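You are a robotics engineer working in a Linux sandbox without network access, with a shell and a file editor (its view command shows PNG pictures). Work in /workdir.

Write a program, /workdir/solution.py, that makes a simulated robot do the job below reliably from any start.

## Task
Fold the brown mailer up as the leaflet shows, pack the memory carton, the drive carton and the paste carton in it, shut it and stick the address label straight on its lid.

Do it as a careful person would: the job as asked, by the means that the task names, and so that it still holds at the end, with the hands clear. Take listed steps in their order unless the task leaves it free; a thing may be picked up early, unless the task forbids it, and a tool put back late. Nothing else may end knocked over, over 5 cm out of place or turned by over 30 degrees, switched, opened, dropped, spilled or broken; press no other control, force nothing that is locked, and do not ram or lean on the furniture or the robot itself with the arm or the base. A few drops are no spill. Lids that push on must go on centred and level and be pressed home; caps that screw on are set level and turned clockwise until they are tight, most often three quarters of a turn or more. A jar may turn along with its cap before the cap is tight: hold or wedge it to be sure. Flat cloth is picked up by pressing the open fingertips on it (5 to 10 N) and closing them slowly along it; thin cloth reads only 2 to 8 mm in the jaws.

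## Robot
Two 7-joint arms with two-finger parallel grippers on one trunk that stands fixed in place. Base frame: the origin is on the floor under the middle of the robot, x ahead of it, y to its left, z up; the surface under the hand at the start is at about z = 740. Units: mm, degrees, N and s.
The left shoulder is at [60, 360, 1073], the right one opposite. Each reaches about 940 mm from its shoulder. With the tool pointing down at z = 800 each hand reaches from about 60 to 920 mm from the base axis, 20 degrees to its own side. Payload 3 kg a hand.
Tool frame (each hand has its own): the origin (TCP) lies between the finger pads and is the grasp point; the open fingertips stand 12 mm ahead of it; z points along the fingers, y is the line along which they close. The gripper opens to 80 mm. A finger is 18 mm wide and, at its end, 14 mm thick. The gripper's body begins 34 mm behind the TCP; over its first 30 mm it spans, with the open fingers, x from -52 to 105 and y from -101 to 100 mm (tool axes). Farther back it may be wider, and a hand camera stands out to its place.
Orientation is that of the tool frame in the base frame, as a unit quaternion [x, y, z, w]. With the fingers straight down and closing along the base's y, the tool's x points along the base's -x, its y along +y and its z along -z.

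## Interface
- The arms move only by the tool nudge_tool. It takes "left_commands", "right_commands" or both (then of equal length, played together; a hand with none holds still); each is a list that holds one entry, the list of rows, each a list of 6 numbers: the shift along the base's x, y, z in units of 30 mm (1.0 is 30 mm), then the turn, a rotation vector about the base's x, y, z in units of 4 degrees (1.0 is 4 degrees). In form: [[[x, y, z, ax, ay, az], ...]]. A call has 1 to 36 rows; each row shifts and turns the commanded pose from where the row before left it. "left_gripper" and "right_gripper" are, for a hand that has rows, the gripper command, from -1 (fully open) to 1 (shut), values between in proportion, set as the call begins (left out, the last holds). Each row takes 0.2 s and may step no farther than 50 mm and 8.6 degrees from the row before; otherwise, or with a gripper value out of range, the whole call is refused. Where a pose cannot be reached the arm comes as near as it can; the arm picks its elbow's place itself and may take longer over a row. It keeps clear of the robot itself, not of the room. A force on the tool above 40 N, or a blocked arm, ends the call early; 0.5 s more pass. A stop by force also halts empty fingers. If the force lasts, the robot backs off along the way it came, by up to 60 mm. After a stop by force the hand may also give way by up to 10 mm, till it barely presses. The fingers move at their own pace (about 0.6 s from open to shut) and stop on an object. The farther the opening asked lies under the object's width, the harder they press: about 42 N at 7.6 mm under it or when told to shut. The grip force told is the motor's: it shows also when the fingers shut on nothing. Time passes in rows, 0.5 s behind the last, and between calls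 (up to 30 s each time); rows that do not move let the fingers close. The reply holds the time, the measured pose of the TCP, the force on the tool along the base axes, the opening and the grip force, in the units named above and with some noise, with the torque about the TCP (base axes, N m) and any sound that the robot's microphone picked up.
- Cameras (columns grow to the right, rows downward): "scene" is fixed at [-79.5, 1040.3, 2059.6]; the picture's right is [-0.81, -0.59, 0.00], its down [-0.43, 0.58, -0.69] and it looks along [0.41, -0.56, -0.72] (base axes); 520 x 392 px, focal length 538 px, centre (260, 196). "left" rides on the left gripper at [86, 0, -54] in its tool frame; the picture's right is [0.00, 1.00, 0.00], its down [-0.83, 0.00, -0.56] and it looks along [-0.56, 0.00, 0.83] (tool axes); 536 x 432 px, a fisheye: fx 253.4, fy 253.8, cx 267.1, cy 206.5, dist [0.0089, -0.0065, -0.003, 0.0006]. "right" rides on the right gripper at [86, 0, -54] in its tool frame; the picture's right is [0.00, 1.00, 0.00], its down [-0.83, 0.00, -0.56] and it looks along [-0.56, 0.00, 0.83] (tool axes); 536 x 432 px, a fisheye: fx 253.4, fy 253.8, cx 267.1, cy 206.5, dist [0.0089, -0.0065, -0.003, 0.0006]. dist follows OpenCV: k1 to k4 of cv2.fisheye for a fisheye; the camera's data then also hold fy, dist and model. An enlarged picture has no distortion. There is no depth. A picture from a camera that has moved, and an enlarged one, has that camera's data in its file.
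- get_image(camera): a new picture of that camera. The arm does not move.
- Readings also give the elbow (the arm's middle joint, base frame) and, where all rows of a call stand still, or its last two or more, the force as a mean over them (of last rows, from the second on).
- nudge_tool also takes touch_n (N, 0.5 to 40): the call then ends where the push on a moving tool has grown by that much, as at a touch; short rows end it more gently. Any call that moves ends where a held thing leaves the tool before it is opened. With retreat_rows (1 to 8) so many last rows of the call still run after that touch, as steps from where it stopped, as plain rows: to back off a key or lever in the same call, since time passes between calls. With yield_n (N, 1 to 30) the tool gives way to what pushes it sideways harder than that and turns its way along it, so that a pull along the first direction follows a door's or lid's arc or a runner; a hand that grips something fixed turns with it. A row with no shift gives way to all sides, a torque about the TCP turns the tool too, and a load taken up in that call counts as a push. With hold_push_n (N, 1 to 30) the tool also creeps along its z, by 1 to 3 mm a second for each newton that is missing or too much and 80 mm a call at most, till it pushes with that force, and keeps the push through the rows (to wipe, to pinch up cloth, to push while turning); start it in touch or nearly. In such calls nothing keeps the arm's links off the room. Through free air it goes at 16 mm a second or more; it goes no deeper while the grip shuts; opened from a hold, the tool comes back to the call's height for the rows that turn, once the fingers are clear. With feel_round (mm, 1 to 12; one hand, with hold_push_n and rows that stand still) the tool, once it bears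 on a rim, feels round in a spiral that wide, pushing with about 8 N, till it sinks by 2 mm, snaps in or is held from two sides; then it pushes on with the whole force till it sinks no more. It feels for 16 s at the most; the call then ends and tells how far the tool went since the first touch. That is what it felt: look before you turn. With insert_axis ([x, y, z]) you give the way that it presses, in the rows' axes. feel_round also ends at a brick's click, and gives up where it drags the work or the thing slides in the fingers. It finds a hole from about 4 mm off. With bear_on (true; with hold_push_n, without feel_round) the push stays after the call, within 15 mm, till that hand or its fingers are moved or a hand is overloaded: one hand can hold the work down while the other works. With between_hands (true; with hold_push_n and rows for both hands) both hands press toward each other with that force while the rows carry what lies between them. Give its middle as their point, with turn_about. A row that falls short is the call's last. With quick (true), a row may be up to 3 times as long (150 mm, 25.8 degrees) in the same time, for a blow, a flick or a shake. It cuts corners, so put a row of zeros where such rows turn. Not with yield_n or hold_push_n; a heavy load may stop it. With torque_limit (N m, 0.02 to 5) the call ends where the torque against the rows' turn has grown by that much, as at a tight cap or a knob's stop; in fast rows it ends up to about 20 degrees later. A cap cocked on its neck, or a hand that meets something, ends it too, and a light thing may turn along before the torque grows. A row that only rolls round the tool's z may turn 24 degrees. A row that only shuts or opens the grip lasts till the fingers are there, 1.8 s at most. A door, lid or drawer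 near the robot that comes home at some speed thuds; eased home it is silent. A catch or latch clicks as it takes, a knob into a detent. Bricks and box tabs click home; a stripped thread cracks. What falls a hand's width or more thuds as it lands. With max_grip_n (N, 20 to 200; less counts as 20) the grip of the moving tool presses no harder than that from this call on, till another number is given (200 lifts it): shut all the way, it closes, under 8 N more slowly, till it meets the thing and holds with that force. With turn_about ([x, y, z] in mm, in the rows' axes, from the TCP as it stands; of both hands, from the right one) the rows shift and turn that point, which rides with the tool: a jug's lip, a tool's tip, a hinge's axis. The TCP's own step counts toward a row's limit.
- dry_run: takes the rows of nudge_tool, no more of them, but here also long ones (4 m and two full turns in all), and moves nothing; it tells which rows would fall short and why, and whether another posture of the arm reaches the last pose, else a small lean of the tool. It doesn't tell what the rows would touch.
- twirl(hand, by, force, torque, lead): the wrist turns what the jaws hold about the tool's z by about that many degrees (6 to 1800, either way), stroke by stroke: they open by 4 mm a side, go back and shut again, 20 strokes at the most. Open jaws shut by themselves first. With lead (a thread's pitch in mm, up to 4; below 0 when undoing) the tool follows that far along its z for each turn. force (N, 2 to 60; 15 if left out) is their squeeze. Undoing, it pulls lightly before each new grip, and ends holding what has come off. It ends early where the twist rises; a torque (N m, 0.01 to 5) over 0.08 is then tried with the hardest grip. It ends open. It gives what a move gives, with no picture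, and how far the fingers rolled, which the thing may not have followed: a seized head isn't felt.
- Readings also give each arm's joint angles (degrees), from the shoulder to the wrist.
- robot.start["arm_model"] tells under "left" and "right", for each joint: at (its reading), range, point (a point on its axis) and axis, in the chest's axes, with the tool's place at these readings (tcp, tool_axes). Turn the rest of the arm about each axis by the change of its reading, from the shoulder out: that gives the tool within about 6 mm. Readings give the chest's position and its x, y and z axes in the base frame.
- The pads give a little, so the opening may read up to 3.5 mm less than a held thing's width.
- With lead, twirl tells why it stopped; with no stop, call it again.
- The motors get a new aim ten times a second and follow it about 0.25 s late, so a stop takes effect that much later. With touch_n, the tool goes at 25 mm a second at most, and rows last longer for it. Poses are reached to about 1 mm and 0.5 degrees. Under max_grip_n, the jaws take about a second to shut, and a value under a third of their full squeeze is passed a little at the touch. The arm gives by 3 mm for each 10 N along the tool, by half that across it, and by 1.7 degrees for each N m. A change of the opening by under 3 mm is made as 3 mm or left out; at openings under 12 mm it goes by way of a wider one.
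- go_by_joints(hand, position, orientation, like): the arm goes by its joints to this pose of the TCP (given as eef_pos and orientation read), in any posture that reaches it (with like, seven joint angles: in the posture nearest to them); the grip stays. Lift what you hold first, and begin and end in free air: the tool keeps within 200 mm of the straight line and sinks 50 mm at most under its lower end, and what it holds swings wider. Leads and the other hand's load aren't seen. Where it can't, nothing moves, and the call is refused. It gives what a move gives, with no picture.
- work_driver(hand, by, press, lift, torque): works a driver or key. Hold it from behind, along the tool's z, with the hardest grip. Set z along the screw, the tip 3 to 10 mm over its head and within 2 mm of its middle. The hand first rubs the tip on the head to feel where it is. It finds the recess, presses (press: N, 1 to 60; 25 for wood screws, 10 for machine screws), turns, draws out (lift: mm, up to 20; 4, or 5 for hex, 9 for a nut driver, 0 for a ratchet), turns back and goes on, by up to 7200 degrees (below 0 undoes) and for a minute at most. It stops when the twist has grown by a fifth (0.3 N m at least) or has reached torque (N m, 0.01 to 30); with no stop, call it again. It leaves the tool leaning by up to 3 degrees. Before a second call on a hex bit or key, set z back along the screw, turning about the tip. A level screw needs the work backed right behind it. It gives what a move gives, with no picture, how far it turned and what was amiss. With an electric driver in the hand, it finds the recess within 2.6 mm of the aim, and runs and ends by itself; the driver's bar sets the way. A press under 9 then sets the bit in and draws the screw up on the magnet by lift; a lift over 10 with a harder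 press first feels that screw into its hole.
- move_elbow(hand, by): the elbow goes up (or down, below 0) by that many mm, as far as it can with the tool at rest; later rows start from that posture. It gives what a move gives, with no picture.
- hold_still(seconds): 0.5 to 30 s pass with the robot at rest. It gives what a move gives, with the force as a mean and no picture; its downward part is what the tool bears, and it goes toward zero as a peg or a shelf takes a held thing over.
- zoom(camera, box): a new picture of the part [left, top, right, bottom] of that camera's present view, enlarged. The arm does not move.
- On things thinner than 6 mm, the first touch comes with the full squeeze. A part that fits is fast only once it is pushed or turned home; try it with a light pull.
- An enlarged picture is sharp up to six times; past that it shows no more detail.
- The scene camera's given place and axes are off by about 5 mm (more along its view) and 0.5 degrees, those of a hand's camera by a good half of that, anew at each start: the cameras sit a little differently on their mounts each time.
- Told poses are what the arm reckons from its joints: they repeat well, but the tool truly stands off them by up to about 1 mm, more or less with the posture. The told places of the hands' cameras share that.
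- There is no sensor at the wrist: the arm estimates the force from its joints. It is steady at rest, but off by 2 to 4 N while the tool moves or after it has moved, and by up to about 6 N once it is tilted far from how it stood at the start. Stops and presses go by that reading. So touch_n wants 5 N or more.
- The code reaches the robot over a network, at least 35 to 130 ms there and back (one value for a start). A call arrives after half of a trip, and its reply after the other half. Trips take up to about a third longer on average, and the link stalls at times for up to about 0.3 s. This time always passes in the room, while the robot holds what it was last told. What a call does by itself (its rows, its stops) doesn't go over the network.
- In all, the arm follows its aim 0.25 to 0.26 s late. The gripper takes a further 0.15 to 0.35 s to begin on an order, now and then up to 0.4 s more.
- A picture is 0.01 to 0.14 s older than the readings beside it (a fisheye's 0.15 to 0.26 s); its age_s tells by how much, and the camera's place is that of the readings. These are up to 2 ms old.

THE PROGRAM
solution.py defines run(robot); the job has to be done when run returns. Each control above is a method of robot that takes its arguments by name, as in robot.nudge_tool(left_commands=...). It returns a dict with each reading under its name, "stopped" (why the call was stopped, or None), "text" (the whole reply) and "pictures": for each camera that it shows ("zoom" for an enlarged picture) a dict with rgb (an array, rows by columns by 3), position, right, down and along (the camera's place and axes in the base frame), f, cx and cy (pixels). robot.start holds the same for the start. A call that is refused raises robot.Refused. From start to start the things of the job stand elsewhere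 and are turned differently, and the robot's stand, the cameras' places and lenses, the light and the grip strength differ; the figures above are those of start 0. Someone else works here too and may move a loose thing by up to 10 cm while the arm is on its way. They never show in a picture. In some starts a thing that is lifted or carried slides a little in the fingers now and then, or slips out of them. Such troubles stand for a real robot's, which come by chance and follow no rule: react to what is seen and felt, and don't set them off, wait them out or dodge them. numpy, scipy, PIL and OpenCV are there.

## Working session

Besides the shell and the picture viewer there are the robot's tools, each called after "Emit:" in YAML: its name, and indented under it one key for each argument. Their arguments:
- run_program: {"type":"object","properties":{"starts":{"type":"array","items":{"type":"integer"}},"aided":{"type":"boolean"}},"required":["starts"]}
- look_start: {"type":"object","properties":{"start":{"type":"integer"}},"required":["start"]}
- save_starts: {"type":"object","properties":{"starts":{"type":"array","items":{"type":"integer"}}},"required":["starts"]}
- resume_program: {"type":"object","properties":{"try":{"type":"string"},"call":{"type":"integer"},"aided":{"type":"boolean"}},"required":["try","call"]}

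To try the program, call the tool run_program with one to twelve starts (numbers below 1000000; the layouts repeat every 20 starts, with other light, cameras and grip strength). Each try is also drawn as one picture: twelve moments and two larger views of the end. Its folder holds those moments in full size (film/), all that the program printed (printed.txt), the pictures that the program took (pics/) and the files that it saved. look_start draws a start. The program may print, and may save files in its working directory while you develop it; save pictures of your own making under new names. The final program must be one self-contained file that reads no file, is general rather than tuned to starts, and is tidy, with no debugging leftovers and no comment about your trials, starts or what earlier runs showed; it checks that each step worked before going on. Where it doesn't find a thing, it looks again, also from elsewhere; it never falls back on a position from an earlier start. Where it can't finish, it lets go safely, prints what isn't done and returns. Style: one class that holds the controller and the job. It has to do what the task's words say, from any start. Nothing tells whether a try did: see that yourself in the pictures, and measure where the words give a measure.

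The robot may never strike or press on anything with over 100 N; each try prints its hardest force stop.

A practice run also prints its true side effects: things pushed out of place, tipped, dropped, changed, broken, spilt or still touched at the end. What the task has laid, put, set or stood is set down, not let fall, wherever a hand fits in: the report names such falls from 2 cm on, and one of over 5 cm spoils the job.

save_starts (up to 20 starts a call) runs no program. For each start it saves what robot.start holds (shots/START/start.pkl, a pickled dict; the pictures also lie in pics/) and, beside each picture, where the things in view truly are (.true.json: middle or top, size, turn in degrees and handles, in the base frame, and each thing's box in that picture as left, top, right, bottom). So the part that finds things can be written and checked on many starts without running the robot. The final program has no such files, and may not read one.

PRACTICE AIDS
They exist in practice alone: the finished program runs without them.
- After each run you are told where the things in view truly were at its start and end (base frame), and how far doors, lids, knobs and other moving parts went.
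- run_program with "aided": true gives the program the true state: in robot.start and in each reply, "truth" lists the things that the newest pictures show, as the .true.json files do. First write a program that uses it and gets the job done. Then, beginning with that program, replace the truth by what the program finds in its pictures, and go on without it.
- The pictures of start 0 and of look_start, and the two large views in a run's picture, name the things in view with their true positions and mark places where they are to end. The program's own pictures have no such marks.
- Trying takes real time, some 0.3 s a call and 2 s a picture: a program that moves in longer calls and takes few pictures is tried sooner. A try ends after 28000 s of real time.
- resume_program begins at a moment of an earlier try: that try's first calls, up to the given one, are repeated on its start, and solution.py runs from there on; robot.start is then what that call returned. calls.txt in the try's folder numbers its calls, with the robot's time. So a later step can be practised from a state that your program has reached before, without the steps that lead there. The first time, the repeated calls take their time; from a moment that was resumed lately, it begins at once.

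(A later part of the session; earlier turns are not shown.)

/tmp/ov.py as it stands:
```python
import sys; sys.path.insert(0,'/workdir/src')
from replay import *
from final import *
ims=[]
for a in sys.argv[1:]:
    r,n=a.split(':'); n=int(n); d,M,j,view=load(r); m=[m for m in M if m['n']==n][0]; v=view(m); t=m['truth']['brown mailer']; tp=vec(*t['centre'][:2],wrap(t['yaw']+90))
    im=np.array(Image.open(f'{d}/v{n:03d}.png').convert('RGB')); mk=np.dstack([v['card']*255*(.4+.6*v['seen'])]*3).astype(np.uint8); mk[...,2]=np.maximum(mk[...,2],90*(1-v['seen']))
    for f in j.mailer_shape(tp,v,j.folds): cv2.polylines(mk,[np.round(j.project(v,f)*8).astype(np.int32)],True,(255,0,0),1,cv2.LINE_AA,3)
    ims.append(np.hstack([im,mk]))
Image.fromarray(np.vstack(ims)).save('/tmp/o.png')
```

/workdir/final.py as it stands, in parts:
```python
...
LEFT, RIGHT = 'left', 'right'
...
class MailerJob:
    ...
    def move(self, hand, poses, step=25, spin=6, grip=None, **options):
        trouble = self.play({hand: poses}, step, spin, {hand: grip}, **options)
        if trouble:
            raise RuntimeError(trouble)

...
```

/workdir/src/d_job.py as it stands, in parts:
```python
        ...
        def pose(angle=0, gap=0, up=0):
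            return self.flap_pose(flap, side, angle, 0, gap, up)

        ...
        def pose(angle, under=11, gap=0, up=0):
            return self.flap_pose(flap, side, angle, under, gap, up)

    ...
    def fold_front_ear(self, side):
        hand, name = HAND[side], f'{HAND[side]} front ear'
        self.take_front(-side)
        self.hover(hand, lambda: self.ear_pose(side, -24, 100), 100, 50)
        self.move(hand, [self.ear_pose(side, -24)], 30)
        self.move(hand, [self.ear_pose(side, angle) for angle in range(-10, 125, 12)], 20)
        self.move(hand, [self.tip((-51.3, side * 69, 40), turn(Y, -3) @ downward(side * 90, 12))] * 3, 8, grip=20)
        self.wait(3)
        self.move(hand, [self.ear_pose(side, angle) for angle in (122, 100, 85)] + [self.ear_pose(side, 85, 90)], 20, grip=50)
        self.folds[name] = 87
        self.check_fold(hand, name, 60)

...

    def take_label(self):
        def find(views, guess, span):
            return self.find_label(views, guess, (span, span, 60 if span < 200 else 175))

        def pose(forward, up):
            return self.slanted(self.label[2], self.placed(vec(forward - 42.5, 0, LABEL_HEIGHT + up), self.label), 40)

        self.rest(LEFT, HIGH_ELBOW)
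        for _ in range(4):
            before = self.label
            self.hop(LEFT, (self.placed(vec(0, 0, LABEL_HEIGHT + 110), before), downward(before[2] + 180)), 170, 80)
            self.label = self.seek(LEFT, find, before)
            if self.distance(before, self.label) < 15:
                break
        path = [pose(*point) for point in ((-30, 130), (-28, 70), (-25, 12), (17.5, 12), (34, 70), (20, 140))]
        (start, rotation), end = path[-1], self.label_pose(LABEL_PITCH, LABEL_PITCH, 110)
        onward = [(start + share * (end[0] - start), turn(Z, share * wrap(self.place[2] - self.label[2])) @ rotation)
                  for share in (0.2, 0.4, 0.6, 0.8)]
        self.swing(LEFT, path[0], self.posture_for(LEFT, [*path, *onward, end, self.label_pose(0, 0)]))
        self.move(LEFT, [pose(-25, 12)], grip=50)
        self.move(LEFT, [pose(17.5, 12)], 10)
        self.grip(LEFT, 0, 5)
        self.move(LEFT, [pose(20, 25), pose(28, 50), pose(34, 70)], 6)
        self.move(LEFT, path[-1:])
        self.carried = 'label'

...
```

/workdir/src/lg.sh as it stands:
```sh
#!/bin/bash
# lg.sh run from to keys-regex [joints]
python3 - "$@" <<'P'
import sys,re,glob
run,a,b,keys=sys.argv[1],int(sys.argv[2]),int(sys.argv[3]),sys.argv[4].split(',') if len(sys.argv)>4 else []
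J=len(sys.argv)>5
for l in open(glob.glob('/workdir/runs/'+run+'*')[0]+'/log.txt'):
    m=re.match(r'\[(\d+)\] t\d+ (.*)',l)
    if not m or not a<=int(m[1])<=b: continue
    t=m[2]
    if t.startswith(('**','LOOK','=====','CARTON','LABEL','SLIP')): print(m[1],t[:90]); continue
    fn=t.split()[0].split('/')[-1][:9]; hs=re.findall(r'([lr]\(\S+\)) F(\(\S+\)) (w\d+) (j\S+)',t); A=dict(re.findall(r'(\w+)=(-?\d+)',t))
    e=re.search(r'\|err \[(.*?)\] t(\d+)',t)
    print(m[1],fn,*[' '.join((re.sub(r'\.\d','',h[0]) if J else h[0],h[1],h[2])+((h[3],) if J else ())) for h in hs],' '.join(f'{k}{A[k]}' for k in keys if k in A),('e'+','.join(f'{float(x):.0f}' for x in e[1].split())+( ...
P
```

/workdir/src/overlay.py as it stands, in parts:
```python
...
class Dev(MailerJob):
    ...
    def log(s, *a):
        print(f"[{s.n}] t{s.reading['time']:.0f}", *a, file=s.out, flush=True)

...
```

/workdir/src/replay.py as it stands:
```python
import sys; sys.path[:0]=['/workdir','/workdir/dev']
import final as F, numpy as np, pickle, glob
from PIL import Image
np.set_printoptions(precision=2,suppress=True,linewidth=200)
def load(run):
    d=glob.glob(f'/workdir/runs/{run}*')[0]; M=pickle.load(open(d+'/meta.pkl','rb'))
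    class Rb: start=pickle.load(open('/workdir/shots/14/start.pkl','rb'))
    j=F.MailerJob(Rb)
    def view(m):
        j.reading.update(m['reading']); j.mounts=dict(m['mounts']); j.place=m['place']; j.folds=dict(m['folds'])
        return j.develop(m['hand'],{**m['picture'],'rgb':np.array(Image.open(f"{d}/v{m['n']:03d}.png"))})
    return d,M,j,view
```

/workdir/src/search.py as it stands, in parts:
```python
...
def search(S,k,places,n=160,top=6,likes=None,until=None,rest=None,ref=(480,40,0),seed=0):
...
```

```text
truly, at the start (base frame, mm): brown mailer middle [451.0, 35.0, 741.0], turned -82.0 degrees; memory carton middle [798.0, -246.0, 748.0], turned 85.0 degrees; brown mailer inside top [455.0, 35.0, 743.0], turned -82.0 degrees; drive carton middle [484.0, -247.0, 748.0], turned 158.0 degrees; paste carton middle [646.0, -229.0, 748.0], turned -40.0 degrees; address label middle [600.0, 312.0, 815.0], turned -72.0 degrees; label feeder middle [639.0, 324.0, 777.0], turned -72.0 degrees; brown mailer right inner wall middle [481.0, -170.0, 741.0], turned to 0.0 degrees (shut 90.0, open 0.0); brown mailer right wall top middle [475.0, -133.0, 741.0], turned to 0.0 degrees (shut 90.0, open 0.0); brown mailer left lid wing middle [613.0, 171.0, 741.0], turned to 0.0 degrees (shut 90.0, open 0.0); brown mailer right outer wall middle [470.0, -96.0, 741.0], turned to -0.0 degrees (shut 90.0, open 0.0); brown mailer right back ear middle [557.0, -71.0, 741.0], turned to 0.0 degrees (shut 90.0, open 0.0); brown mailer left back ear middle [522.0, 166.0, 741.0], turned to 0.0 degrees (shut 90.0, open 0.0); brown mailer lid middle [629.0, 60.0, 741.0], turned to -0.0 degrees (shut 90.0, open 0.0); brown mailer tuck flap middle [713.0, 72.0, 741.0], turned to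 -0.0 degrees (shut 90.0, open 0.0); brown mailer right front ear middle [380.0, -97.0, 741.0], turned to -0.0 degrees (shut 90.0, open 0.0)
truly, at the end (base frame, mm): address label middle [497.0, -40.0, 809.0], turned -84.0 degrees; brown mailer left wall top middle [488.0, 75.0, 809.0], turned to 93.6 degrees (shut 90.0, open 0.0); brown mailer right wall top middle [505.0, -114.0, 810.0], turned to 86.2 degrees (shut 90.0, open 0.0); brown mailer left outer wall middle [488.0, 79.0, 776.0], turned to 89.6 degrees (shut 90.0, open 0.0); brown mailer left lid wing middle [490.0, 68.0, 782.0], turned to 89.1 degrees (shut 90.0, open 0.0); brown mailer right outer wall middle [505.0, -118.0, 776.0], turned to 89.6 degrees (shut 90.0, open 0.0); brown mailer left inner wall middle [488.0, 72.0, 776.0], turned to 85.8 degrees (shut 90.0, open 0.0); brown mailer right inner wall middle [505.0, -110.0, 777.0], turned to 93.2 degrees (shut 90.0, open 0.0); label feeder middle [639.0, 324.0, 777.0], turned -72.0 degrees; brown mailer lid middle [497.0, -19.0, 807.0], turned to 91.5 degrees (shut 90.0, open 0.0); brown mailer front wall middle [440.0, -24.0, 775.0], turned to 89.4 degrees (shut 90.0, open 0.0); brown mailer back wall middle [552.0, -14.0, 776.0], turned to 90.9 degrees (shut 90.0, open 0.0)
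truly, parts that move: brown mailer right inner wall turns from 90 (shut) to 0 (open) degrees: 0 at the start, -0.1 to 139.4 on the way, 93.2 at the end; brown mailer right wall top turns from 90 (shut) to 0 (open) degrees: 0 at the start, 0 to 89.6 on the way, 86.2 at the end; brown mailer left lid wing turns from 90 (shut) to 0 (open) degrees: 0 at the start, -1.1 to 158.3 on the way, 89.1 at the end; brown mailer right outer wall turns from 90 (shut) to 0 (open) degrees: -0 at the start, -0 to 90.5 on the way, 89.6 at the end; brown mailer right back ear turns from 90 (shut) to 0 (open) degrees: 0 at the start, -0.1 to 149.3 on the way, 89.5 at the end; brown mailer left back ear turns from 90 (shut) to 0 (open) degrees: 0 at the start, 0 to 148.8 on the way, 89.5 at the end; brown mailer lid turns from 90 (shut) to 0 (open) degrees: -0 at the start, -2.2 to 91.5 on the way, 91.5 at the end; brown mailer tuck flap turns from 90 (shut) to 0 (open) degrees: -0 at the start, -0 to 128.6 on the way, 88.1 at the end
641 calls, 8 notes

start 216: the program ran to its end; ended at 897 s after 556 calls; force stops 1, the hardest at 40 N; side effects: none; picture: runs/095_start216/film.png
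truly, at the start (base frame, mm): brown mailer middle [463.0, 51.0, 741.0], turned -79.0 degrees; memory carton middle [415.0, -177.0, 748.0], turned 100.0 degrees; brown mailer inside top [467.0, 51.0, 743.0], turned -79.0 degrees; drive carton middle [813.0, -158.0, 748.0], turned -129.0 degrees; paste carton middle [641.0, -158.0, 748.0], turned -15.0 degrees; address label middle [669.0, 344.0, 815.0], turned -53.0 degrees; brown mailer left back ear middle [528.0, 186.0, 741.0], turned to 0.0 degrees (shut 90.0, open 0.0); brown mailer right inner wall middle [503.0, -152.0, 741.0], turned to 0.0 degrees (shut 90.0, open 0.0); brown mailer left lid wing middle [618.0, 195.0, 741.0], turned to 0.0 degrees (shut 90.0, open 0.0); brown mailer left wall top middle [431.0, 217.0, 741.0], turned to 0.0 degrees (shut 90.0, open 0.0); brown mailer left outer wall middle [438.0, 181.0, 741.0], turned to -0.0 degrees (shut 90.0, open 0.0); brown mailer left inner wall middle [424.0, 253.0, 741.0], turned to 0.0 degrees (shut 90.0, open 0.0); brown mailer right wall top middle [496.0, -116.0, 741.0], turned to 0.0 degrees (shut 90.0, open 0.0); label feeder middle [702.0, 369.0, 777.0], turned -53.0 degrees; brown mailer back wall middle [552.0, 68.0, 741.0], turned to -0.0 degrees (shut 90.0, open 0.0); brown mailer lid middle [639.0, 85.0, 741.0], turned to -0.0 degrees (shut 90.0, open 0.0)
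truly, at the end (base frame, mm): address label middle [495.0, -11.0, 809.0], turned -85.0 degrees; brown mailer left wall top middle [486.0, 104.0, 809.0], turned to 93.0 degrees (shut 90.0, open 0.0); brown mailer right wall top middle [502.0, -86.0, 810.0], turned to 86.2 degrees (shut 90.0, open 0.0); brown mailer left outer wall middle [486.0, 107.0, 776.0], turned to 89.6 degrees (shut 90.0, open 0.0); brown mailer left inner wall middle [486.0, 100.0, 776.0], turned to 86.4 degrees (shut 90.0, open 0.0); brown mailer right outer wall middle [503.0, -89.0, 776.0], turned to 89.6 degrees (shut 90.0, open 0.0); brown mailer right inner wall middle [502.0, -82.0, 776.0], turned to 93.2 degrees (shut 90.0, open 0.0); brown mailer lid middle [495.0, 9.0, 807.0], turned to 91.4 degrees (shut 90.0, open 0.0); brown mailer front wall middle [437.0, 4.0, 775.0], turned to 89.4 degrees (shut 90.0, open 0.0); label feeder middle [702.0, 368.0, 777.0], turned -53.0 degrees; blue memory module middle [672.0, 555.0, 753.0], turned -90.0 degrees
truly, parts that move: brown mailer left back ear turns from 90 (shut) to 0 (open) degrees: 0 at the start, 0 to 149.3 on the way, 89.5 at the end; brown mailer right inner wall turns from 90 (shut) to 0 (open) degrees: 0 at the start, 0 to 136.8 on the way, 93.2 at the end; brown mailer left lid wing turns from 90 (shut) to 0 (open) degrees: 0 at the start, -1 to 161 on the way, 89.9 at the end; brown mailer left wall top turns from 90 (shut) to 0 (open) degrees: 0 at the start, -0.5 to 94.5 on the way, 93 at the end; brown mailer left outer wall turns from 90 (shut) to 0 (open) degrees: -0 at the start, -2 to 90.5 on the way, 89.6 at the end; brown mailer left inner wall turns from 90 (shut) to 0 (open) degrees: 0 at the start, 0 to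 135.9 on the way, 86.4 at the end; brown mailer right wall top turns from 90 (shut) to 0 (open) degrees: 0 at the start, -0.1 to 89.3 on the way, 86.2 at the end; brown mailer back wall turns from 90 (shut) to 0 (open) degrees: -0 at the start, -0 to 91.1 on the way, 91 at the end
556 calls, 4 notes

start 217: the program ran to its end; ended at 926 s after 572 calls; force stops 2, the hardest at 40 N; side effects: none; picture: runs/095_start217/film.png
truly, at the start (base frame, mm): brown mailer middle [495.0, -39.0, 741.0], turned -78.0 degrees; memory carton middle [369.0, -293.0, 748.0], turned -95.0 degrees; brown mailer inside top [499.0, -38.0, 743.0], turned -78.0 degrees; drive carton middle [475.0, -337.0, 748.0], turned -151.0 degrees; paste carton middle [663.0, -260.0, 748.0], turned 66.0 degrees; address label middle [676.0, 228.0, 815.0], turned -126.0 degrees; label feeder middle [709.0, 204.0, 777.0], turned -126.0 degrees; brown mailer left lid wing middle [647.0, 108.0, 741.0], turned to 0.0 degrees (shut 90.0, open 0.0); brown mailer left back ear middle [557.0, 97.0, 741.0], turned to 0.0 degrees (shut 90.0, open 0.0); brown mailer lid middle [671.0, -1.0, 741.0], turned to -0.0 degrees (shut 90.0, open 0.0); brown mailer tuck flap middle [754.0, 16.0, 741.0], turned to -0.0 degrees (shut 90.0, open 0.0); purple usb board middle [736.0, 394.0, 755.0], turned -90.0 degrees; brown mailer left wall top middle [460.0, 128.0, 741.0], turned to 0.0 degrees (shut 90.0, open 0.0); brown mailer left inner wall middle [452.0, 164.0, 741.0], turned to 0.0 degrees (shut 90.0, open 0.0); brown mailer back wall middle [584.0, -20.0, 741.0], turned to -0.0 degrees (shut 90.0, open 0.0); blue memory module middle [622.0, 405.0, 753.0], turned -90.0 degrees
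truly, at the end (base frame, mm): address label middle [491.0, -25.0, 809.0], turned -84.0 degrees; brown mailer left wall top middle [482.0, 89.0, 809.0], turned to 94.0 degrees (shut 90.0, open 0.0); brown mailer right wall top middle [500.0, -100.0, 810.0], turned to 85.8 degrees (shut 90.0, open 0.0); brown mailer left outer wall middle [481.0, 93.0, 776.0], turned to 89.6 degrees (shut 90.0, open 0.0); brown mailer left lid wing middle [484.0, 82.0, 782.0], turned to 89.1 degrees (shut 90.0, open 0.0); brown mailer right outer wall middle [500.0, -104.0, 776.0], turned to 89.6 degrees (shut 90.0, open 0.0); brown mailer left inner wall middle [482.0, 86.0, 776.0], turned to 85.4 degrees (shut 90.0, open 0.0); brown mailer right inner wall middle [500.0, -96.0, 777.0], turned to 93.6 degrees (shut 90.0, open 0.0); brown mailer lid middle [491.0, -5.0, 807.0], turned to 91.5 degrees (shut 90.0, open 0.0); brown mailer front wall middle [434.0, -11.0, 775.0], turned to 89.4 degrees (shut 90.0, open 0.0); blue memory module middle [622.0, 405.0, 753.0], turned -90.0 degrees; label feeder middle [711.0, 204.0, 777.0], turned -127.0 degrees; blue memory module middle [622.0, 499.0, 753.0], turned -90.0 degrees; card rest middle [682.0, 452.0, 745.0], turned -90.0 degrees; purple usb board middle [736.0, 394.0, 755.0], turned -90.0 degrees
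truly, parts that move: brown mailer left lid wing turns from 90 (shut) to 0 (open) degrees: 0 at the start, -0.9 to 158.3 on the way, 89.1 at the end; brown mailer left back ear turns from 90 (shut) to 0 (open) degrees: 0 at the start, -0.1 to 149.6 on the way, 89.5 at the end; brown mailer lid turns from 90 (shut) to 0 (open) degrees: -0 at the start, -2.5 to 91.5 on the way, 91.5 at the end; brown mailer tuck flap turns from 90 (shut) to 0 (open) degrees: -0 at the start, -0.3 to 127.8 on the way, 88.1 at the end; brown mailer left wall top turns from 90 (shut) to 0 (open) degrees: 0 at the start, -0.6 to 95 on the way, 94 at the end; brown mailer left inner wall turns from 90 (shut) to 0 (open) degrees: 0 at the start, 0 to 135.5 on the way, 85.4 at the end; brown mailer back wall turns from 90 (shut) to 0 (open) degrees: -0 at the start, -0 to 91.1 on the way, 90.9 at the end; brown mailer right wall top turns from 90 (shut) to 0 (open) degrees: 0 at the start, 0 to 89 on the way, 85.8 at the end
572 calls, 6 notes
```

```bash
cd /workdir; for d in runs/095*; do echo "== $(basename $d)"; grep -E '\*\*|Gave up|is folded' $d/log.txt | grep -v 'JUMP address label' | sed 's/\] t[0-9]* \*\*/]/' | cut -c1-90; done
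```

```text
== 095_start200
[36] JUMP paste carton [-12. -11.   1.]
[37] JUMP paste carton [-32. -28.  -1.]
[70] STOP push row 5 (left hand): the force on the tool passed its limit at 40 
[519] FOLD lid 102/88
[553] NOLABEL
[553] FAIL stick the label on the label is not in the jaws
The mailer is folded, packed, shut and labelled.
== 095_start201
[78] STOP push row 5 (left hand): the force on the tool passed its limit at 40 
The mailer is folded, packed, shut and labelled.
== 095_start202
[487] FOLD lid 101/84
[538] STOP push row 3 (right hand): the force on the tool passed its limit at 40
The mailer is folded, packed, shut and labelled.
== 095_start203
The mailer is folded, packed, shut and labelled.
== 095_start205
[53] JUMP paste carton [ -6. -76.   0.]
[534] FOLD lid 102/84
[568] NOLABEL
[568] FAIL stick the label on the label is not in the jaws
[595] STOP take_label row 4 (left hand): the force on the tool passed its limit at 40 
[595] FAIL stick the label on stopped in row 4 (left hand): the force on the tool passed i
The mailer is folded, packed, shut and labelled.
== 095_start206
[490] FOLD lid 102/89
[538] STOP push row 2 (right hand): the force on the tool passed its limit at 40
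The mailer is folded, packed, shut and labelled.
== 095_start208
[23] JUMP memory carton [24. 18.  0.]
[33] FAIL move the memory carton aside the memory carton is not where it was put
[487] PLACE [ 6.6 -0.8  2.1]
The mailer is folded, packed, shut and labelled.
== 095_start209
[603] STOP push row 3 (right hand): the force on the tool passed its limit at 40
The mailer is folded, packed, shut and labelled.
== 095_start213
[500] FOLD lid 102/85
The mailer is folded, packed, shut and labelled.
== 095_start214
[57] STOP push row 3 (left hand): the force on the tool passed its limit at 40 
[62] STOP push row 5 (left hand): the force on the tool passed its limit at 40 
[354] JUMP memory carton [25. 45.  0.]
[356] FAIL pack the memory carton the memory carton is not in the jaws
[383] STOP pick row 2 (right hand): the force on the tool passed its limit at 40
[383] FAIL pack the memory carton stopped in row 2 (right hand): the force on the tool pas
The mailer is folded, packed, shut and labelled.
== 095_start216
[34] STOP push row 5 (left hand): the force on the tool passed its limit at 40 
[493] FOLD lid 102/88
The mailer is folded, packed, shut and labelled.
== 095_start217
[65] STOP fold_front_ear row 3 (left hand): the force on the tool passed its limit at 40 
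[65] FAIL fold the left front ear stopped in row 3 (left hand): the force on the tool pass
[317] STOP push row 7 (right hand): the force on the tool passed its limit at 40
The mailer is folded, packed, shut and labelled.
```

View /workdir/runs/095_start213/film.png

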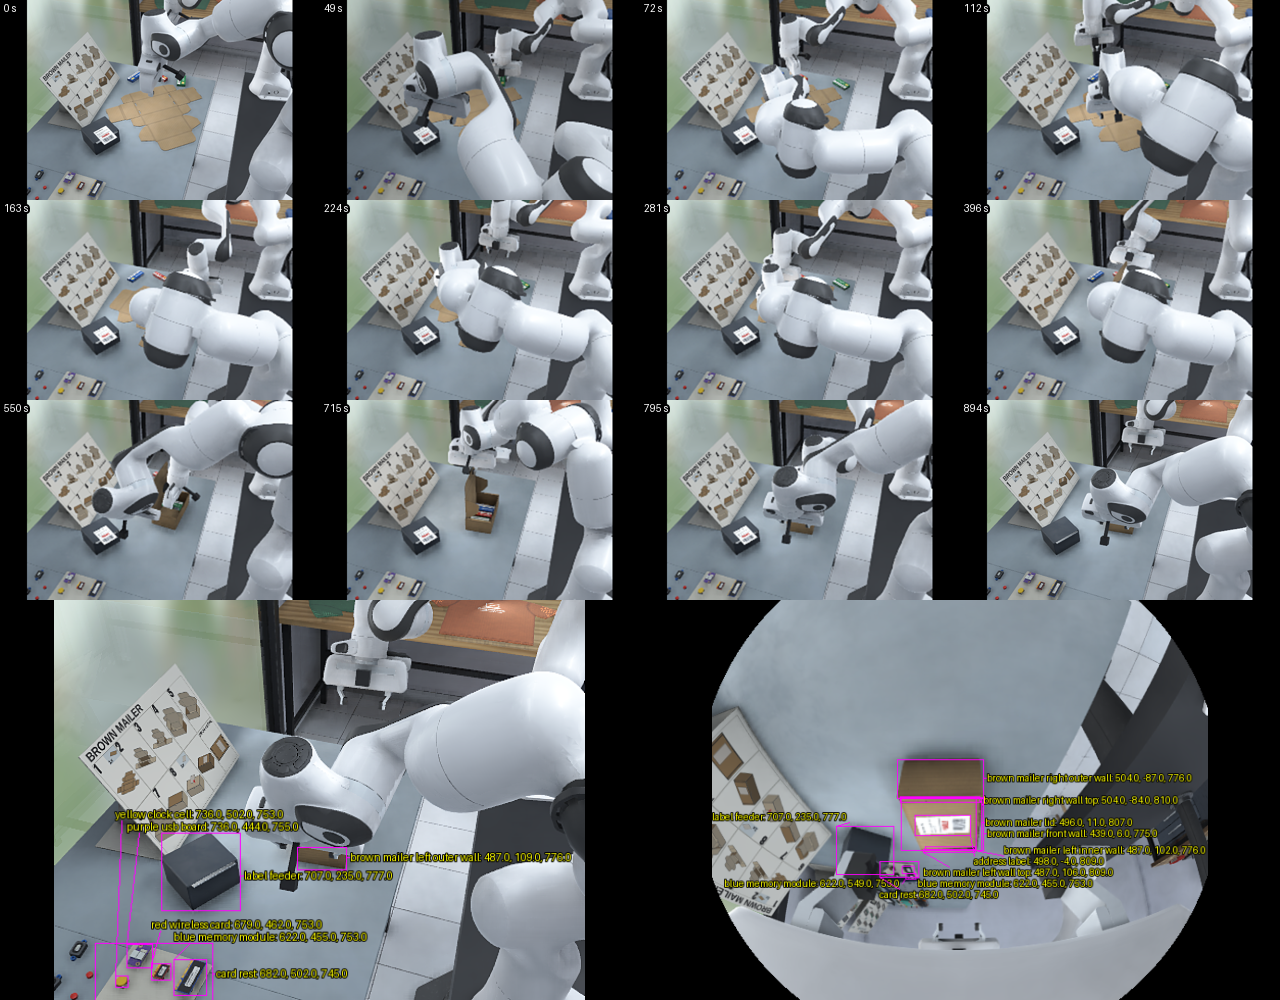

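```bash
cd /workdir && grep -E 'LABEL|SLIP' runs/095_start200/log.txt | cut -c1-220; src/lg.sh 095_start200 528 556 e; grep -E 'LABEL|SLIP' runs/095_start205/log.txt | cut -c1-220;  src/lg.sh 095_start205 548 569 e;  src/lg.sh 095_start205 586 598 e J
```

```text
[15] t16 LABEL [608.3 364.  -12.4] 0.82 [ 0.3  1.  -0.4]
[535] t866 LABEL [606.7 364.6 -12.4] 0.70 [-1.3  1.6 -0.4]
[553] t898 ** NOLABEL
[572] t935 LABEL [620.1 359.8 -12.3] 0.73 [-0.9  1.8  0.7]
[590] t972 SLIP [-0.7 -5.5 -1.8] {'name': 'address label', 'centre': [508.0, -6.0, 875.0], 'size': [60.0, 85.0, 0.0], 'yaw': -84.0, 'tilt': 54, 'foot_top_z': [841.0, 910.0]}
530 LOOK ('left', 'right') [0.97, 0.97] moved 2.3 err [-1.   1.1  0.1] lid 102/91 tuck 88/88
530 ===== stick the label on
531 rest l(47.4,314.4,300.8) (2,-3,-2) w80  e-1,1,0 
532 swing l(82.9,343.2,310.1) (2,-0,-3) w80  e-1,1,0 
533 hop l(151.1,339.6,185.1) (2,-2,-2) w80  e-1,1,0 
535 LABEL [606.7 364.6 -12.4] 0.70 [-1.3  1.6 -0.4]
536 swing l(71.8,366.1,213.2) (0,-0,-2) w80  e-1,1,0 
537 take_labe l(76.8,364.3,94.0) (-0,0,-2) w50  e-1,1,0 
538 take_labe l(117.3,351.4,94.4) (-0,0,-3) w50  e-1,1,0 
539 grip l(117.8,351.4,93.9) (1,-0,-2) w0  e-1,1,0 
540 take_labe l(133.3,346.1,152.3) (-0,-1,-2) w0  e-1,1,0 
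541 take_labe l(119.6,351.2,221.7) (1,-0,-3) w0  e-1,1,0 
542 rest r(-4.5,-334.2,300.6) (1,0,-1) w80  e-1,1,0 
543 swing r(6.9,-372.7,309.6) (-1,-1,-1) w80  e-1,1,0 
544 stick_lab l(-14.6,-17.2,248.9) (-0,1,-3) w0  e-1,1,0 
545 stick_lab r(99.5,-260.5,220.5) (-0,-0,-0) w80  e-1,1,0 
547 LOOK ('right',) [0.96, 0.96] moved 1.6 err [-0.9  2.6  0.2]
548 stick_lab l(-12.2,-18.7,166.2) (1,-0,-2) w0  e-1,3,0 
549 stick_lab r(164.7,-61.0,190.8) (-1,-0,-1) w80  e-1,3,0 
551 LOOK ('right',) [0.97, 0.97] moved 4.1 err [-1.3 -1.4  0.1]
553 ** NOLABEL
553 ** FAIL stick the label on the label is not in the jaws
554 let_go l(-11.4,-14.2,166.1) (1,-1,-4) w26  e-1,-1,0 
555 let_go l(-62.1,-13.7,227.8) (1,-1,-4) w26  e-1,-1,0 
556 let_go r(166.1,-56.1,190.9) (-1,-1,-1) w80  e-1,-1,0 
[15] t16 LABEL [499.8 359.1  14.8] 0.82 [-1.2  0.1 -0.2]
[550] t868 LABEL [500.6 359.   13.7] 0.62 [-0.4 -0.  -1.3]
[568] t899 ** NOLABEL
[587] t936 LABEL [521.6 364.1  14.7] 0.58 [-0.4  0.1  1.7]
[590] t938 LABEL [521.4 363.   13.3] 0.54 [-0.6 -1.   0.3]
[614] t981 LABEL [526.4 365.6  14. ] 0.54 [-0.6 -1.4 -0. ]
[632] t1019 SLIP [ 1.2  5.7 -1.1] {'name': 'address label', 'centre': [497.0, -3.0, 865.0], 'size': [60.0, 85.0, 0.0], 'yaw': -87.0, 'tilt': 54, 'foot_top_z': [831.0, 899.0]}
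548 hop l(43.4,344.1,183.8) (0,0,2) w80  e-0,-1,0 
550 LABEL [500.6 359.   13.7] 0.62 [-0.4 -0.  -1.3]
551 swing l(-35.8,329.6,212.9) (2,-1,1) w80  e-0,-1,0 
552 take_labe l(-30.9,330.7,94.8) (1,-1,2) w50  e-0,-1,0 
553 take_labe l(11.7,339.1,95.0) (1,-1,1) w50  e-0,-1,0 
554 ** JUMP address label [21.  5.  0.]
554 grip l(11.4,338.6,95.3) (2,-1,3) w0  e-0,-1,0 
555 take_labe l(28.4,341.7,153.0) (2,-1,1) w0  e-0,-1,0 
556 take_labe l(14.2,339.1,222.7) (3,-1,1) w0  e-0,-1,0 
557 rest r(20.8,-334.5,298.5) (-1,2,0) w80  e-0,-1,0 
558 swing r(45.4,-375.0,310.5) (-1,1,-0) w80  e-0,-1,0 
559 stick_lab l(-14.4,-16.2,248.8) (2,-0,3) w0  e-0,-1,0 
560 stick_lab r(100.2,-260.0,219.4) (-2,0,0) w80  e-0,-1,0 
562 LOOK ('right',) [0.98, 0.98] moved 1.1 err [ 0.6 -0.7  0.2]
563 stick_lab l(-11.6,-16.1,166.1) (2,-1,2) w0  e1,-1,0 
564 stick_lab r(165.0,-60.2,189.4) (-0,1,-1) w80  e1,-1,0 
566 LOOK ('right',) [0.97, 0.97] moved 2.8 err [-0.6 -2.7 -0.1]
568 ** NOLABEL
568 ** FAIL stick the label on the label is not in the jaws
569 let_go l(-10.4,-14.2,166.3) (1,-0,1) w26  e-1,-3,-0 
587 LABEL [521.6 364.1  14.7] 0.58 [-0.4  0.1  1.7]
588 hop l(65,350,185) (-1,0,0) w80 j-20,-1,20,144,1,37,14  e-0,-2,0 
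590 LABEL [521.4 363.   13.3] 0.54 [-0.6 -1.   0.3]
591 swing l(-15,334,212) (3,-2,2) w80 j-17,-21,19,162,-146,12,72  e-0,-2,0 
592 take_labe l(-10,335,94) (2,-1,3) w50 j-13,4,17,161,-156,36,81  e-0,-2,0 
593 take_labe l(32,343,94) (1,-1,2) w50 j-14,9,16,154,-157,33,78  e-0,-2,0 
594 grip l(28,342,92) (-5,-1,-1) w5 j-14,9,16,154,-157,34,79  e-0,-2,0 
595 take_labe l(29,342,100) (-1,-2,5) w0 j-14,7,16,154,-157,32,78  e-0,-2,0 
595 ** STOP take_label row 4 (left hand): the force on the tool passed its limit at 40 
595 ** FAIL stick the label on stopped in row 4 (left hand): the force on the tool passed its 
596 let_go l(31,342,99) (1,-0,2) w26 j-14,8,16,154,-157,32,78  e-0,-2,0 
597 let_go l(-28,332,150) (1,-0,1) w26 j-12,-11,17,164,-152,24,78  e-0,-2,0 
598 let_go r(-25,-255,229) (-2,1,0) w80 j-89,82,100,147,-66,73,-36  e-0,-2,0 
```

```bash
cd /workdir && for d in runs/09[05]* runs/08*; do a=$(grep -oE 'SLIP \[[^]]*\]' $d/log.txt | tr '\n' ' '); b=$(grep -E 'LABEL \[' $d/log.txt | sed -n 2p | grep -oE '\] [0-9.]+ \[.*'); [ -n "$a" ] && echo "$(basename $d) $a $b"; done
```

```text
090_start181 SLIP [-0.1  3.7 -0.6]  ] 0.73 [-0.5 -0.4 -0.7]
090_start185 SLIP [-2.5 -5.3 -1. ]  ] 0.68 [-1.5  2.5  0.6]
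090_start191 SLIP [-0.2  3.  -0.3]  ] 0.64 [ 0.   1.6 -0.3]
090_start199 SLIP [-2.7  5.2 -0.1]  ] 0.61 [-1.2  1.1  0.4]
095_start200 SLIP [-0.7 -5.5 -1.8]  ] 0.70 [-1.3  1.6 -0.4]
095_start201 SLIP [-0.9 -2.9 -0.4]  ] 0.61 [-0.9  0.6 -0. ]
095_start202 SLIP [ 0.4  2.6 -1.2]  ] 0.65 [-0.4  0.8 -0.3]
095_start203 SLIP [-1.   3.  -0.3]  ] 0.60 [-0.   0.8  0.2]
095_start205 SLIP [ 1.2  5.7 -1.1]  ] 0.62 [-0.4 -0.  -1.3]
095_start206 SLIP [-1.7 -1.7 -1.6]  ] 0.56 [-1.1  1.5  0.1]
095_start208 SLIP [ 2.4  2.1 -1.2]  ] 0.66 [ 0.2  0.4 -0.1]
095_start209 SLIP [ 0.  -6.9 -0.6]  ] 0.72 [-0.1 -0.1 -0.2]
095_start213 SLIP [ 2.4  4.8 -2.3]  ] 0.61 [-0.5 -1.  -0. ]
095_start214 SLIP [-0.1 -5.1 -1. ]  ] 0.70 [-1.1 -0.   0.4]
095_start216 SLIP [ 0.4  3.4 -0.1]  ] 0.79 [-0.5 -0.2  0.1]
095_start217 SLIP [ 0.9  4.3 -1.5]  ] 0.84 [ 0.2 -0.5 -0.5]
081_start141 SLIP [-1.9  2.3 -0.4]  
082_start162 SLIP [-0.1  2.9 -1.1]  ] 0.60 [-0.8  0.3 -0.4]
082_start163 SLIP [-0.6  4.1 -0.7]  ] 0.55 [-1.1  1.5  0. ]
082_start166 SLIP [-1.   3.4 -1.1]  ] 0.59 [0.4 0.3 0.8]
082_start167 SLIP [-0.3 -5.9 -1.1]  ] 0.67 [-1.4  0.5 -0.2]
082_start169 SLIP [-3.3  4.2 -0.2]  ] 0.64 [-1.4  1.3  0.2]
082_start173 SLIP [-1.2 -6.  -1. ]  ] 0.56 [-1.1  0.4  0.2]
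082_start177 SLIP [-0.4 -3.9 -0.2]  ] 0.70 [-0.3  2.1 -0.6]
082_start178 SLIP [-1.   6.3  1.4]  ] 0.51 [-0.8  0.5  0.6]
083_start174 SLIP [-3.9 -6.2 -1.3]  
```

```bash
cd /workdir && python - <<'P'
p='src/d_job.py'; s=open(p).read()
def rep(old,new):
    global s
    assert s.count(old)==1,(s.count(old),old)
    s=s.replace(old,new)
rep('''    def take_label(self):
''','''    def take_label(self):
        """The lower finger lifts the label's free end before the jaws shut, which would else push it along the feeder."""
''')
rep("((-30, 130), (-28, 70), (-25, 12), (17.5, 12), (34, 70), (20, 140))","((-30, 130), (-28, 70), (-25, -2), (16.5, -2), (34, 70), (20, 140))")
rep('''        self.move(LEFT, [pose(-25, 12)], grip=50)
        self.move(LEFT, [pose(17.5, 12)], 10)
''','''        self.move(LEFT, [pose(-25, -2)], grip=28)
        self.move(LEFT, [pose(16.5, -2)], 10)
        self.move(LEFT, [pose(16.5, 11)], 3)
''')
open(p,'w').write(s)
P
grep -E 'CARTON memory' runs/095_start214/log.txt | cut -c1-130; src/lg.sh 095_start214 349 357 e;  src/lg.sh 095_start214 374 384 e J; src/lg.sh 095_start217 59 66 FW,LFE,e J
```

```text
[17] t24 CARTON memory [ 803.7 -245.2   89.7] 0.44 (array([5.7, 0.8, 4.7]), 0)
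[19] t28 CARTON memory [ 751.7 -193.2 -143.6] 0.25 (array([ -46.3,   52.8, -228.6]), 0)
[23] t34 CARTON memory [ 779.2 -245.5  -95.2] 0.64 (array([ -18.8,    0.5, -180.2]), 0)
[350] t578 CARTON memory [ 798.2 -246.4   85.3] 0.72 (array([ 0.2, -0.4,  0.3]), 0)
[353] t581 CARTON memory [ 798.6 -246.7   85.1] 0.70 (array([ 0.6, -0.7,  0.1]), 0)
[379] t627 CARTON memory [ 813.7 -198.2   86.5] 0.71 (array([0.7, 0.8, 0.5]), 0)
[382] t630 CARTON memory [ 813.8 -199.2   86.3] 0.71 (array([ 0.8, -0.2,  0.3]), 0)
[406] t672 CARTON memory [ 813.8 -199.4   86.3] 0.72 (array([ 0.8, -0.4,  0.3]), 0)
350 CARTON memory [ 798.2 -246.4   85.3] 0.72 (array([ 0.2, -0.4,  0.3]), 0)
351 hop r(319.2,-224.2,90.9) (0,2,0) w68  e-0,2,0 
353 CARTON memory [ 798.6 -246.7   85.1] 0.70 (array([ 0.6, -0.7,  0.1]), 0)
354 ** JUMP memory carton [25. 45.  0.]
354 pick r(318.9,-224.0,42.8) (0,1,-0) w68  e-0,2,0 
355 pick r(319.9,-224.3,26.8) (-2,-1,11) w67  e-0,2,0 
356 grip r(320.3,-224.1,27.4) (-3,0,14) w0  e-0,2,0 
356 ** FAIL pack the memory carton the memory carton is not in the jaws
357 let_go l(39.6,258.5,229.5) (-1,1,-0) w70  e-0,2,0 
374 rest r(29,-301,300) (0,1,1) w26 j-87,72,110,133,-63,92,-41  e0,-1,0 
375 swing r(56,-326,309) (0,2,-0) w26 j-85,72,110,127,-64,94,-44  e0,-1,0 
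376 hop r(319,-265,90) (1,1,0) w68 j-38,84,76,72,-76,76,-53  e0,-1,0 
377 hop r(319,-222,89) (0,0,-0) w68 j-34,83,75,71,-75,75,-51  e0,-1,0 
379 CARTON memory [ 813.7 -198.2   86.5] 0.71 (array([0.7, 0.8, 0.5]), 0)
380 hop r(335,-173,89) (1,0,-1) w68 j-24,85,76,61,-75,77,-52  e0,-1,0 
382 CARTON memory [ 813.8 -199.2   86.3] 0.71 (array([ 0.8, -0.2,  0.3]), 0)
383 pick r(335,-174,49) (-1,1,1) w68 j-23,86,71,59,-73,73,-53  e0,-1,0 
383 ** STOP pick row 2 (right hand): the force on the tool passed its limit at 40
383 ** FAIL pack the memory carton stopped in row 2 (right hand): the force on the tool passed
384 let_go l(39,259,230) (-0,1,0) w80 j11,-3,-7,142,60,54,-127  e0,-1,0 
59 take_fron r(-60,-64,58) (-1,1,0) w44 j-58,74,72,139,-90,52,-26 FW88 LFE-17 e2,-0,0 
60 grip r(-60,-65,58) (-1,1,0) w3 j-58,74,72,139,-90,52,-26 FW86 LFE-17 e2,-0,0 
61 slide r(-124,-34,58) (1,-0,0) w3 j-58,72,71,149,-99,50,-5 FW86 LFE-17 e60,-8,8 
61 ===== fold the left front ear
62 hop l(-117,135,111) (-0,1,-1) w50 j-47,59,85,148,-64,71,6 FW86 LFE-17 e1,-1,-0 
64 LOOK ('left',) [0.98, 0.98] moved 0.8 err [ 1.6 -0.7  0.1]
65 fold_fron l(-116,135,56) (-1,2,0) w50 j-40,60,75,146,-72,66,8 FW86 LFE-10 e1,-1,0 
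65 ** STOP fold_front_ear row 3 (left hand): the force on the tool passed its limit at 40 
65 ** FAIL fold the left front ear stopped in row 3 (left hand): the force on the tool passed
66 let_go l(-117,134,58) (-1,4,6) w76 j-40,60,75,146,-72,66,9 FW86 LFE13 e1,-1,1 
```

```bash
cd /workdir && sed -i 's/self.ear_pose(side, -24/self.ear_pose(side, -32/g' src/d_job.py && src/lg.sh 095_start202 529 541 L,e; src/lg.sh 095_start209 601 605 L,e; src/lg.sh 095_start214 406 411 e J; grep -E '^\[(383)\]' runs/095_start214/log.txt | cut -c1-300; python - <<'P'
import pickle
M=pickle.load(open('/workdir/runs/095_start214/meta.pkl','rb'))
for m in M:
    if m['n'] in (5,353,382,406,640,638): print(m['n'], m['truth'].get('leaflet'), 'leaflet' in m['now'])
P
python /tmp/ov.py 095_start214:382 095_start208:487
```

```text
529 stick_lab l(-84.7,180.5,172.6) (-2,0,-0) w14 L91 e-0,-3,-0 
530 stick_lab r(29.4,-18.9,120.4) (0,-1,-2) w0 L91 e-0,-3,-0 
531 stick_lab r(29.1,-18.4,83.0) (-0,-0,2) w0 L91 e-0,-3,-0 
532 push r(29.2,-18.3,82.8) (-3,-2,9) w0 L92 e-0,-3,-0 
533 stick_lab r(29.1,-18.7,98.3) (-1,0,-4) w0 L92 e-0,-3,-0 
534 stick_lab r(0.7,-18.2,84.2) (-1,1,-0) w0 L92 e-0,-3,-0 
535 push r(1.3,-18.2,81.7) (-4,-1,11) w0 L92 e-0,-3,-0 
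536 stick_lab r(0.9,-18.7,96.8) (2,3,-1) w0 L92 e-0,-3,-0 
537 stick_lab r(-28.2,-17.4,84.8) (-4,1,-0) w0 L92 e-0,-3,-0 
538 push r(-28.2,-17.2,80.4) (-2,1,-1) w9 L91 e-0,-3,-0 
538 ** STOP push row 3 (right hand): the force on the tool passed its limit at 40
539 stick_lab r(-28.6,-18.0,100.4) (-2,-0,-2) w0 L91 e-0,-3,-0 
540 stick_lab r(-27.8,-17.4,211.3) (-0,1,-3) w0 L91 e-0,-3,-0 
540 ===== check the label
541 hop l(-26.8,254.3,219.5) (0,-0,1) w80 L91 e-0,-3,-0 
601 stick_lab r(1.8,-17.9,97.3) (-0,1,-2) w0 L92 e2,-2,-1 
602 stick_lab r(-28.1,-17.7,84.3) (-1,-0,-0) w0 L92 e2,-2,-1 
603 push r(-28.4,-17.7,81.0) (0,1,-1) w10 L92 e2,-7,-0 
603 ** STOP push row 3 (right hand): the force on the tool passed its limit at 40
604 stick_lab r(-28.8,-18.3,100.4) (0,0,-2) w0 L92 e2,-7,-1 
605 stick_lab r(-28.2,-18.1,211.0) (0,1,-2) w0 L92 e2,-7,-1 
605 ===== check the label
406 CARTON memory [ 813.8 -199.4   86.3] 0.72 (array([ 0.8, -0.4,  0.3]), 0)
407 pick r(334,-172,42) (-2,0,1) w68 j-22,86,70,59,-72,72,-53  e0,-1,0 
408 pick r(335,-172,20) (-2,1,4) w68 j-21,86,66,59,-70,68,-54  e0,-1,0 
409 grip r(334,-171,20) (-1,2,2) w45 j-21,86,66,58,-69,69,-54  e0,-1,0 
410 hop r(334,-172,48) (0,0,-1) w45 j-22,84,66,59,-67,71,-54  e0,-1,0 
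411 hop r(334,-264,48) (1,-0,1) w45 j-31,83,67,64,-68,70,-59  e0,-1,0 
[383] t632 logged/pack/pick r(335.3,-174.3,49.8) F(-1,1,1) w68 j-23,86,71,59,-73,73,-53 e382,-412,1067 LBE=90 LFE=90 LIW=91 LOW=90 LWT=88 |err [ 0.5 -0.9  0.3] t0 
[383] t632 ** STOP pick row 2 (right hand): the force on the tool passed its limit at 40
[383] t632 ** FAIL pack the memory carton stopped in row 2 (right hand): the force on the tool passed its limit at 40 N (the readings are from after the stop); the commanded pose is now the measured one
5 None False
353 {'name': 'leaflet', 'centre': [951.0, -9.0, 873.0], 'size': [420.0, 193.0, 265.0], 'yaw': -87.0, 'tilt': 0, 'foot_top_z': [740.0, 1005.0]} True
382 {'name': 'leaflet', 'centre': [951.0, -9.0, 873.0], 'size': [420.0, 193.0, 265.0], 'yaw': -87.0, 'tilt': 0, 'foot_top_z': [740.0, 1005.0]} True
406 {'name': 'leaflet', 'centre': [951.0, -9.0, 873.0], 'size': [420.0, 193.0, 265.0], 'yaw': -87.0, 'tilt': 0, 'foot_top_z': [740.0, 1005.0]} True
```

View /tmp/o.png

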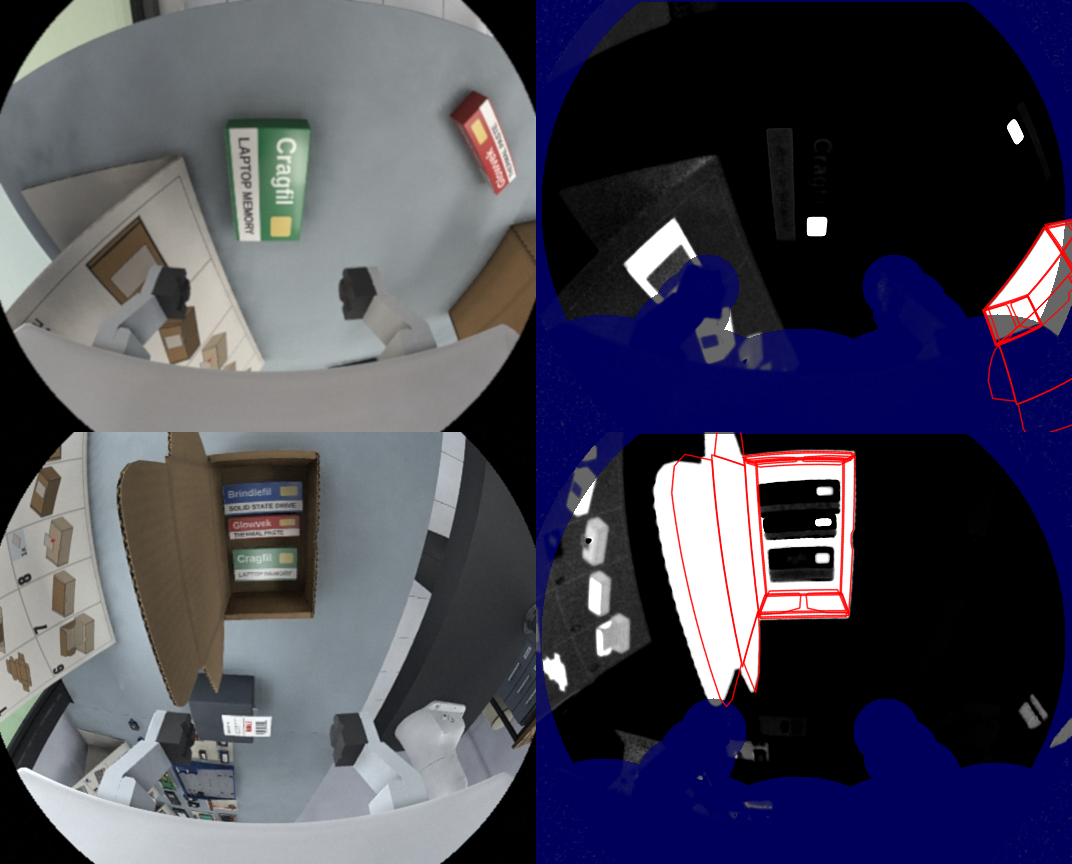

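```bash
cd /workdir && python - <<'P'
import pickle,glob,re
for d in sorted(glob.glob('runs/095*')+glob.glob('runs/090*')):
    L=open(d+'/log.txt').read()
    m=re.search(r'\[(\d+)\] t\d+ ===== fold the left wing',L)
    if not m: continue
    n=int(m[1]); M=pickle.load(open(d+'/meta.pkl','rb'))
    k=[x for x in M if x['n']>n][0]; T=k['truth']
    e=re.search(r'\[%d\] t\d+ LOOK.*err (\[.*?\])'%k['n'],L)
    print(d[5:], [round(T[p]['now'],1) for p in ('back wall','lid','tuck flap','left lid wing','right lid wing')], e and e[1], end=' | ' if d[-1] in '02468' else '\n')
P
echo; src/lg.sh 095_start208 476 496 L,TF,e
```

```text
090_start180 [89.8, 1.1, 0.0, 0.4, -5.9] [ 0.1 -2.9  0. ] | 090_start181 [89.8, -0.9, -0.0, -0.1, -5.9] [-0.1 -3.2 -0.4]
090_start184 [89.6, 0.9, 0.0, 0.2, -6.1] [-1.  -1.4 -0.1] | 090_start185 [89.7, -0.3, 0.0, -0.0, -6.0] [ 1.3 -1.5 -0.7]
090_start188 [89.4, 1.1, 0.1, -0.3, -6.1] [ 1.  -2.3  0.2] | 090_start190 [89.7, 0.8, 0.0, -0.1, -6.0] [-0.5 -2.4  0.1] | 090_start191 [89.4, 1.2, 0.0, -0.5, -6.2] [-0.6  1.1  0.2]
090_start192 [89.5, 0.9, 0.3, 0.0, -6.1] [ 1.4 -0.  -0.1] | 090_start195 [89.4, 1.1, 0.0, -0.2, -5.3] [ 0.   0.1 -0.1]
090_start196 [89.6, 1.0, 0.0, -0.2, -6.0] [-0.   2.2  0.2] | 090_start197 [89.5, 0.9, 0.0, -0.1, -6.1] [ 0.6 -2.4 -0. ]
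090_start199 [89.6, 1.0, 0.1, -0.1, -6.0] [-0.7  0.9  0.2]
095_start200 [89.4, 1.1, 0.0, 0.4, -6.1] [-0.3  0.1  0.2] | 095_start201 [89.7, -0.4, 0.0, 0.1, -6.0] [-0.6 -2.5 -0.9]
095_start202 [89.7, 0.6, 0.0, -0.0, -6.1] [ 0.6 -1.   0.1] | 095_start203 [89.7, 0.8, 0.0, -0.2, -6.1] [-0.2 -0.9 -0.4]
095_start205 [89.4, 0.8, 0.0, -0.1, -6.1] [-0.6 -2.4  0.2]
095_start206 [89.7, 1.1, 0.0, -0.1, -5.9] [-0.1 -0.9 -0.5] | 095_start208 [89.5, -1.2, 0.0, -0.1, -6.1] [ 6.6 -0.8  2.1] | 095_start209 [89.8, 0.5, 0.0, 0.0, -6.0] [ 0.3 -1.   0.2]
095_start213 [89.6, 1.2, 0.0, 0.3, -6.0] [ 0.6 -1.2 -0.3]
095_start214 [89.8, 0.7, 0.0, -0.1, -5.9] [ 0.7 -1.5 -0.1] | 095_start216 [89.8, 1.1, 0.0, -0.0, -6.0] [-0.2 -2.7 -0. ] | 095_start217 [89.7, 0.9, 0.7, -0.1, -6.0] [-0.2 -0.2  0.1]

476 carry_box r(-6.3,-95.4,61.9) (-1,1,-1) w36  e-0,-1,1 
477 grip r(-6.2,-95.4,62.0) (-1,0,-1) w9  e-0,1,0 
478 slide r(93.8,-58.8,62.1) (-1,1,0) w9  e-96,-42,0 
479 grip r(-5.4,-95.6,62.1) (-1,1,0) w44  e0,2,-0 
480 release r(-15.9,-95.6,131.6) (-2,1,-2) w44  e0,2,-0 
480 ===== fold the left wing
481 rest r(4.5,-232.8,299.8) (-1,-0,0) w44  e0,2,-0 
482 swing r(15.3,-303.0,309.9) (-1,1,-1) w44  e-3,-3,-1 
483 rest l(30.7,352.2,300.6) (2,-0,-1) w44  e-3,-3,-1 
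484 swing l(74.1,413.6,309.7) (3,-1,-1) w44  e-3,-3,-1 
485 hop r(1.3,34.4,295.6) (-1,1,-2) w60  e-3,-3,-1 
487 LOOK ('right',) [0.75, 0.75, 0.82, 0.82] moved 15.0 err [ 6.6 -0.8  2.1]
487 ** PLACE [ 6.6 -0.8  2.1]
488 hop r(0.8,34.9,295.2) (-1,-0,-1) w60  e7,-1,2 
490 LOOK ('right',) [0.73, 0.73, 0.74, 0.74] moved 11.1 err [-1.  -1.5 -0.2]
491 fold_wing r(56.0,35.6,229.4) (0,1,-0) w60  e-1,-2,-0 
492 grip r(56.0,35.6,229.6) (0,1,-1) w3  e0,-2,-0 
493 fold_wing l(92.6,159.4,184.0) (3,-1,-0) w0  e0,-2,-0 
494 fold_wing l(18.8,104.6,138.8) (4,2,-2) w0 L-2 e6,0,-1 
495 fold_wing l(29.3,69.8,138.4) (0,-0,-2) w0  e1,-0,-0 
```

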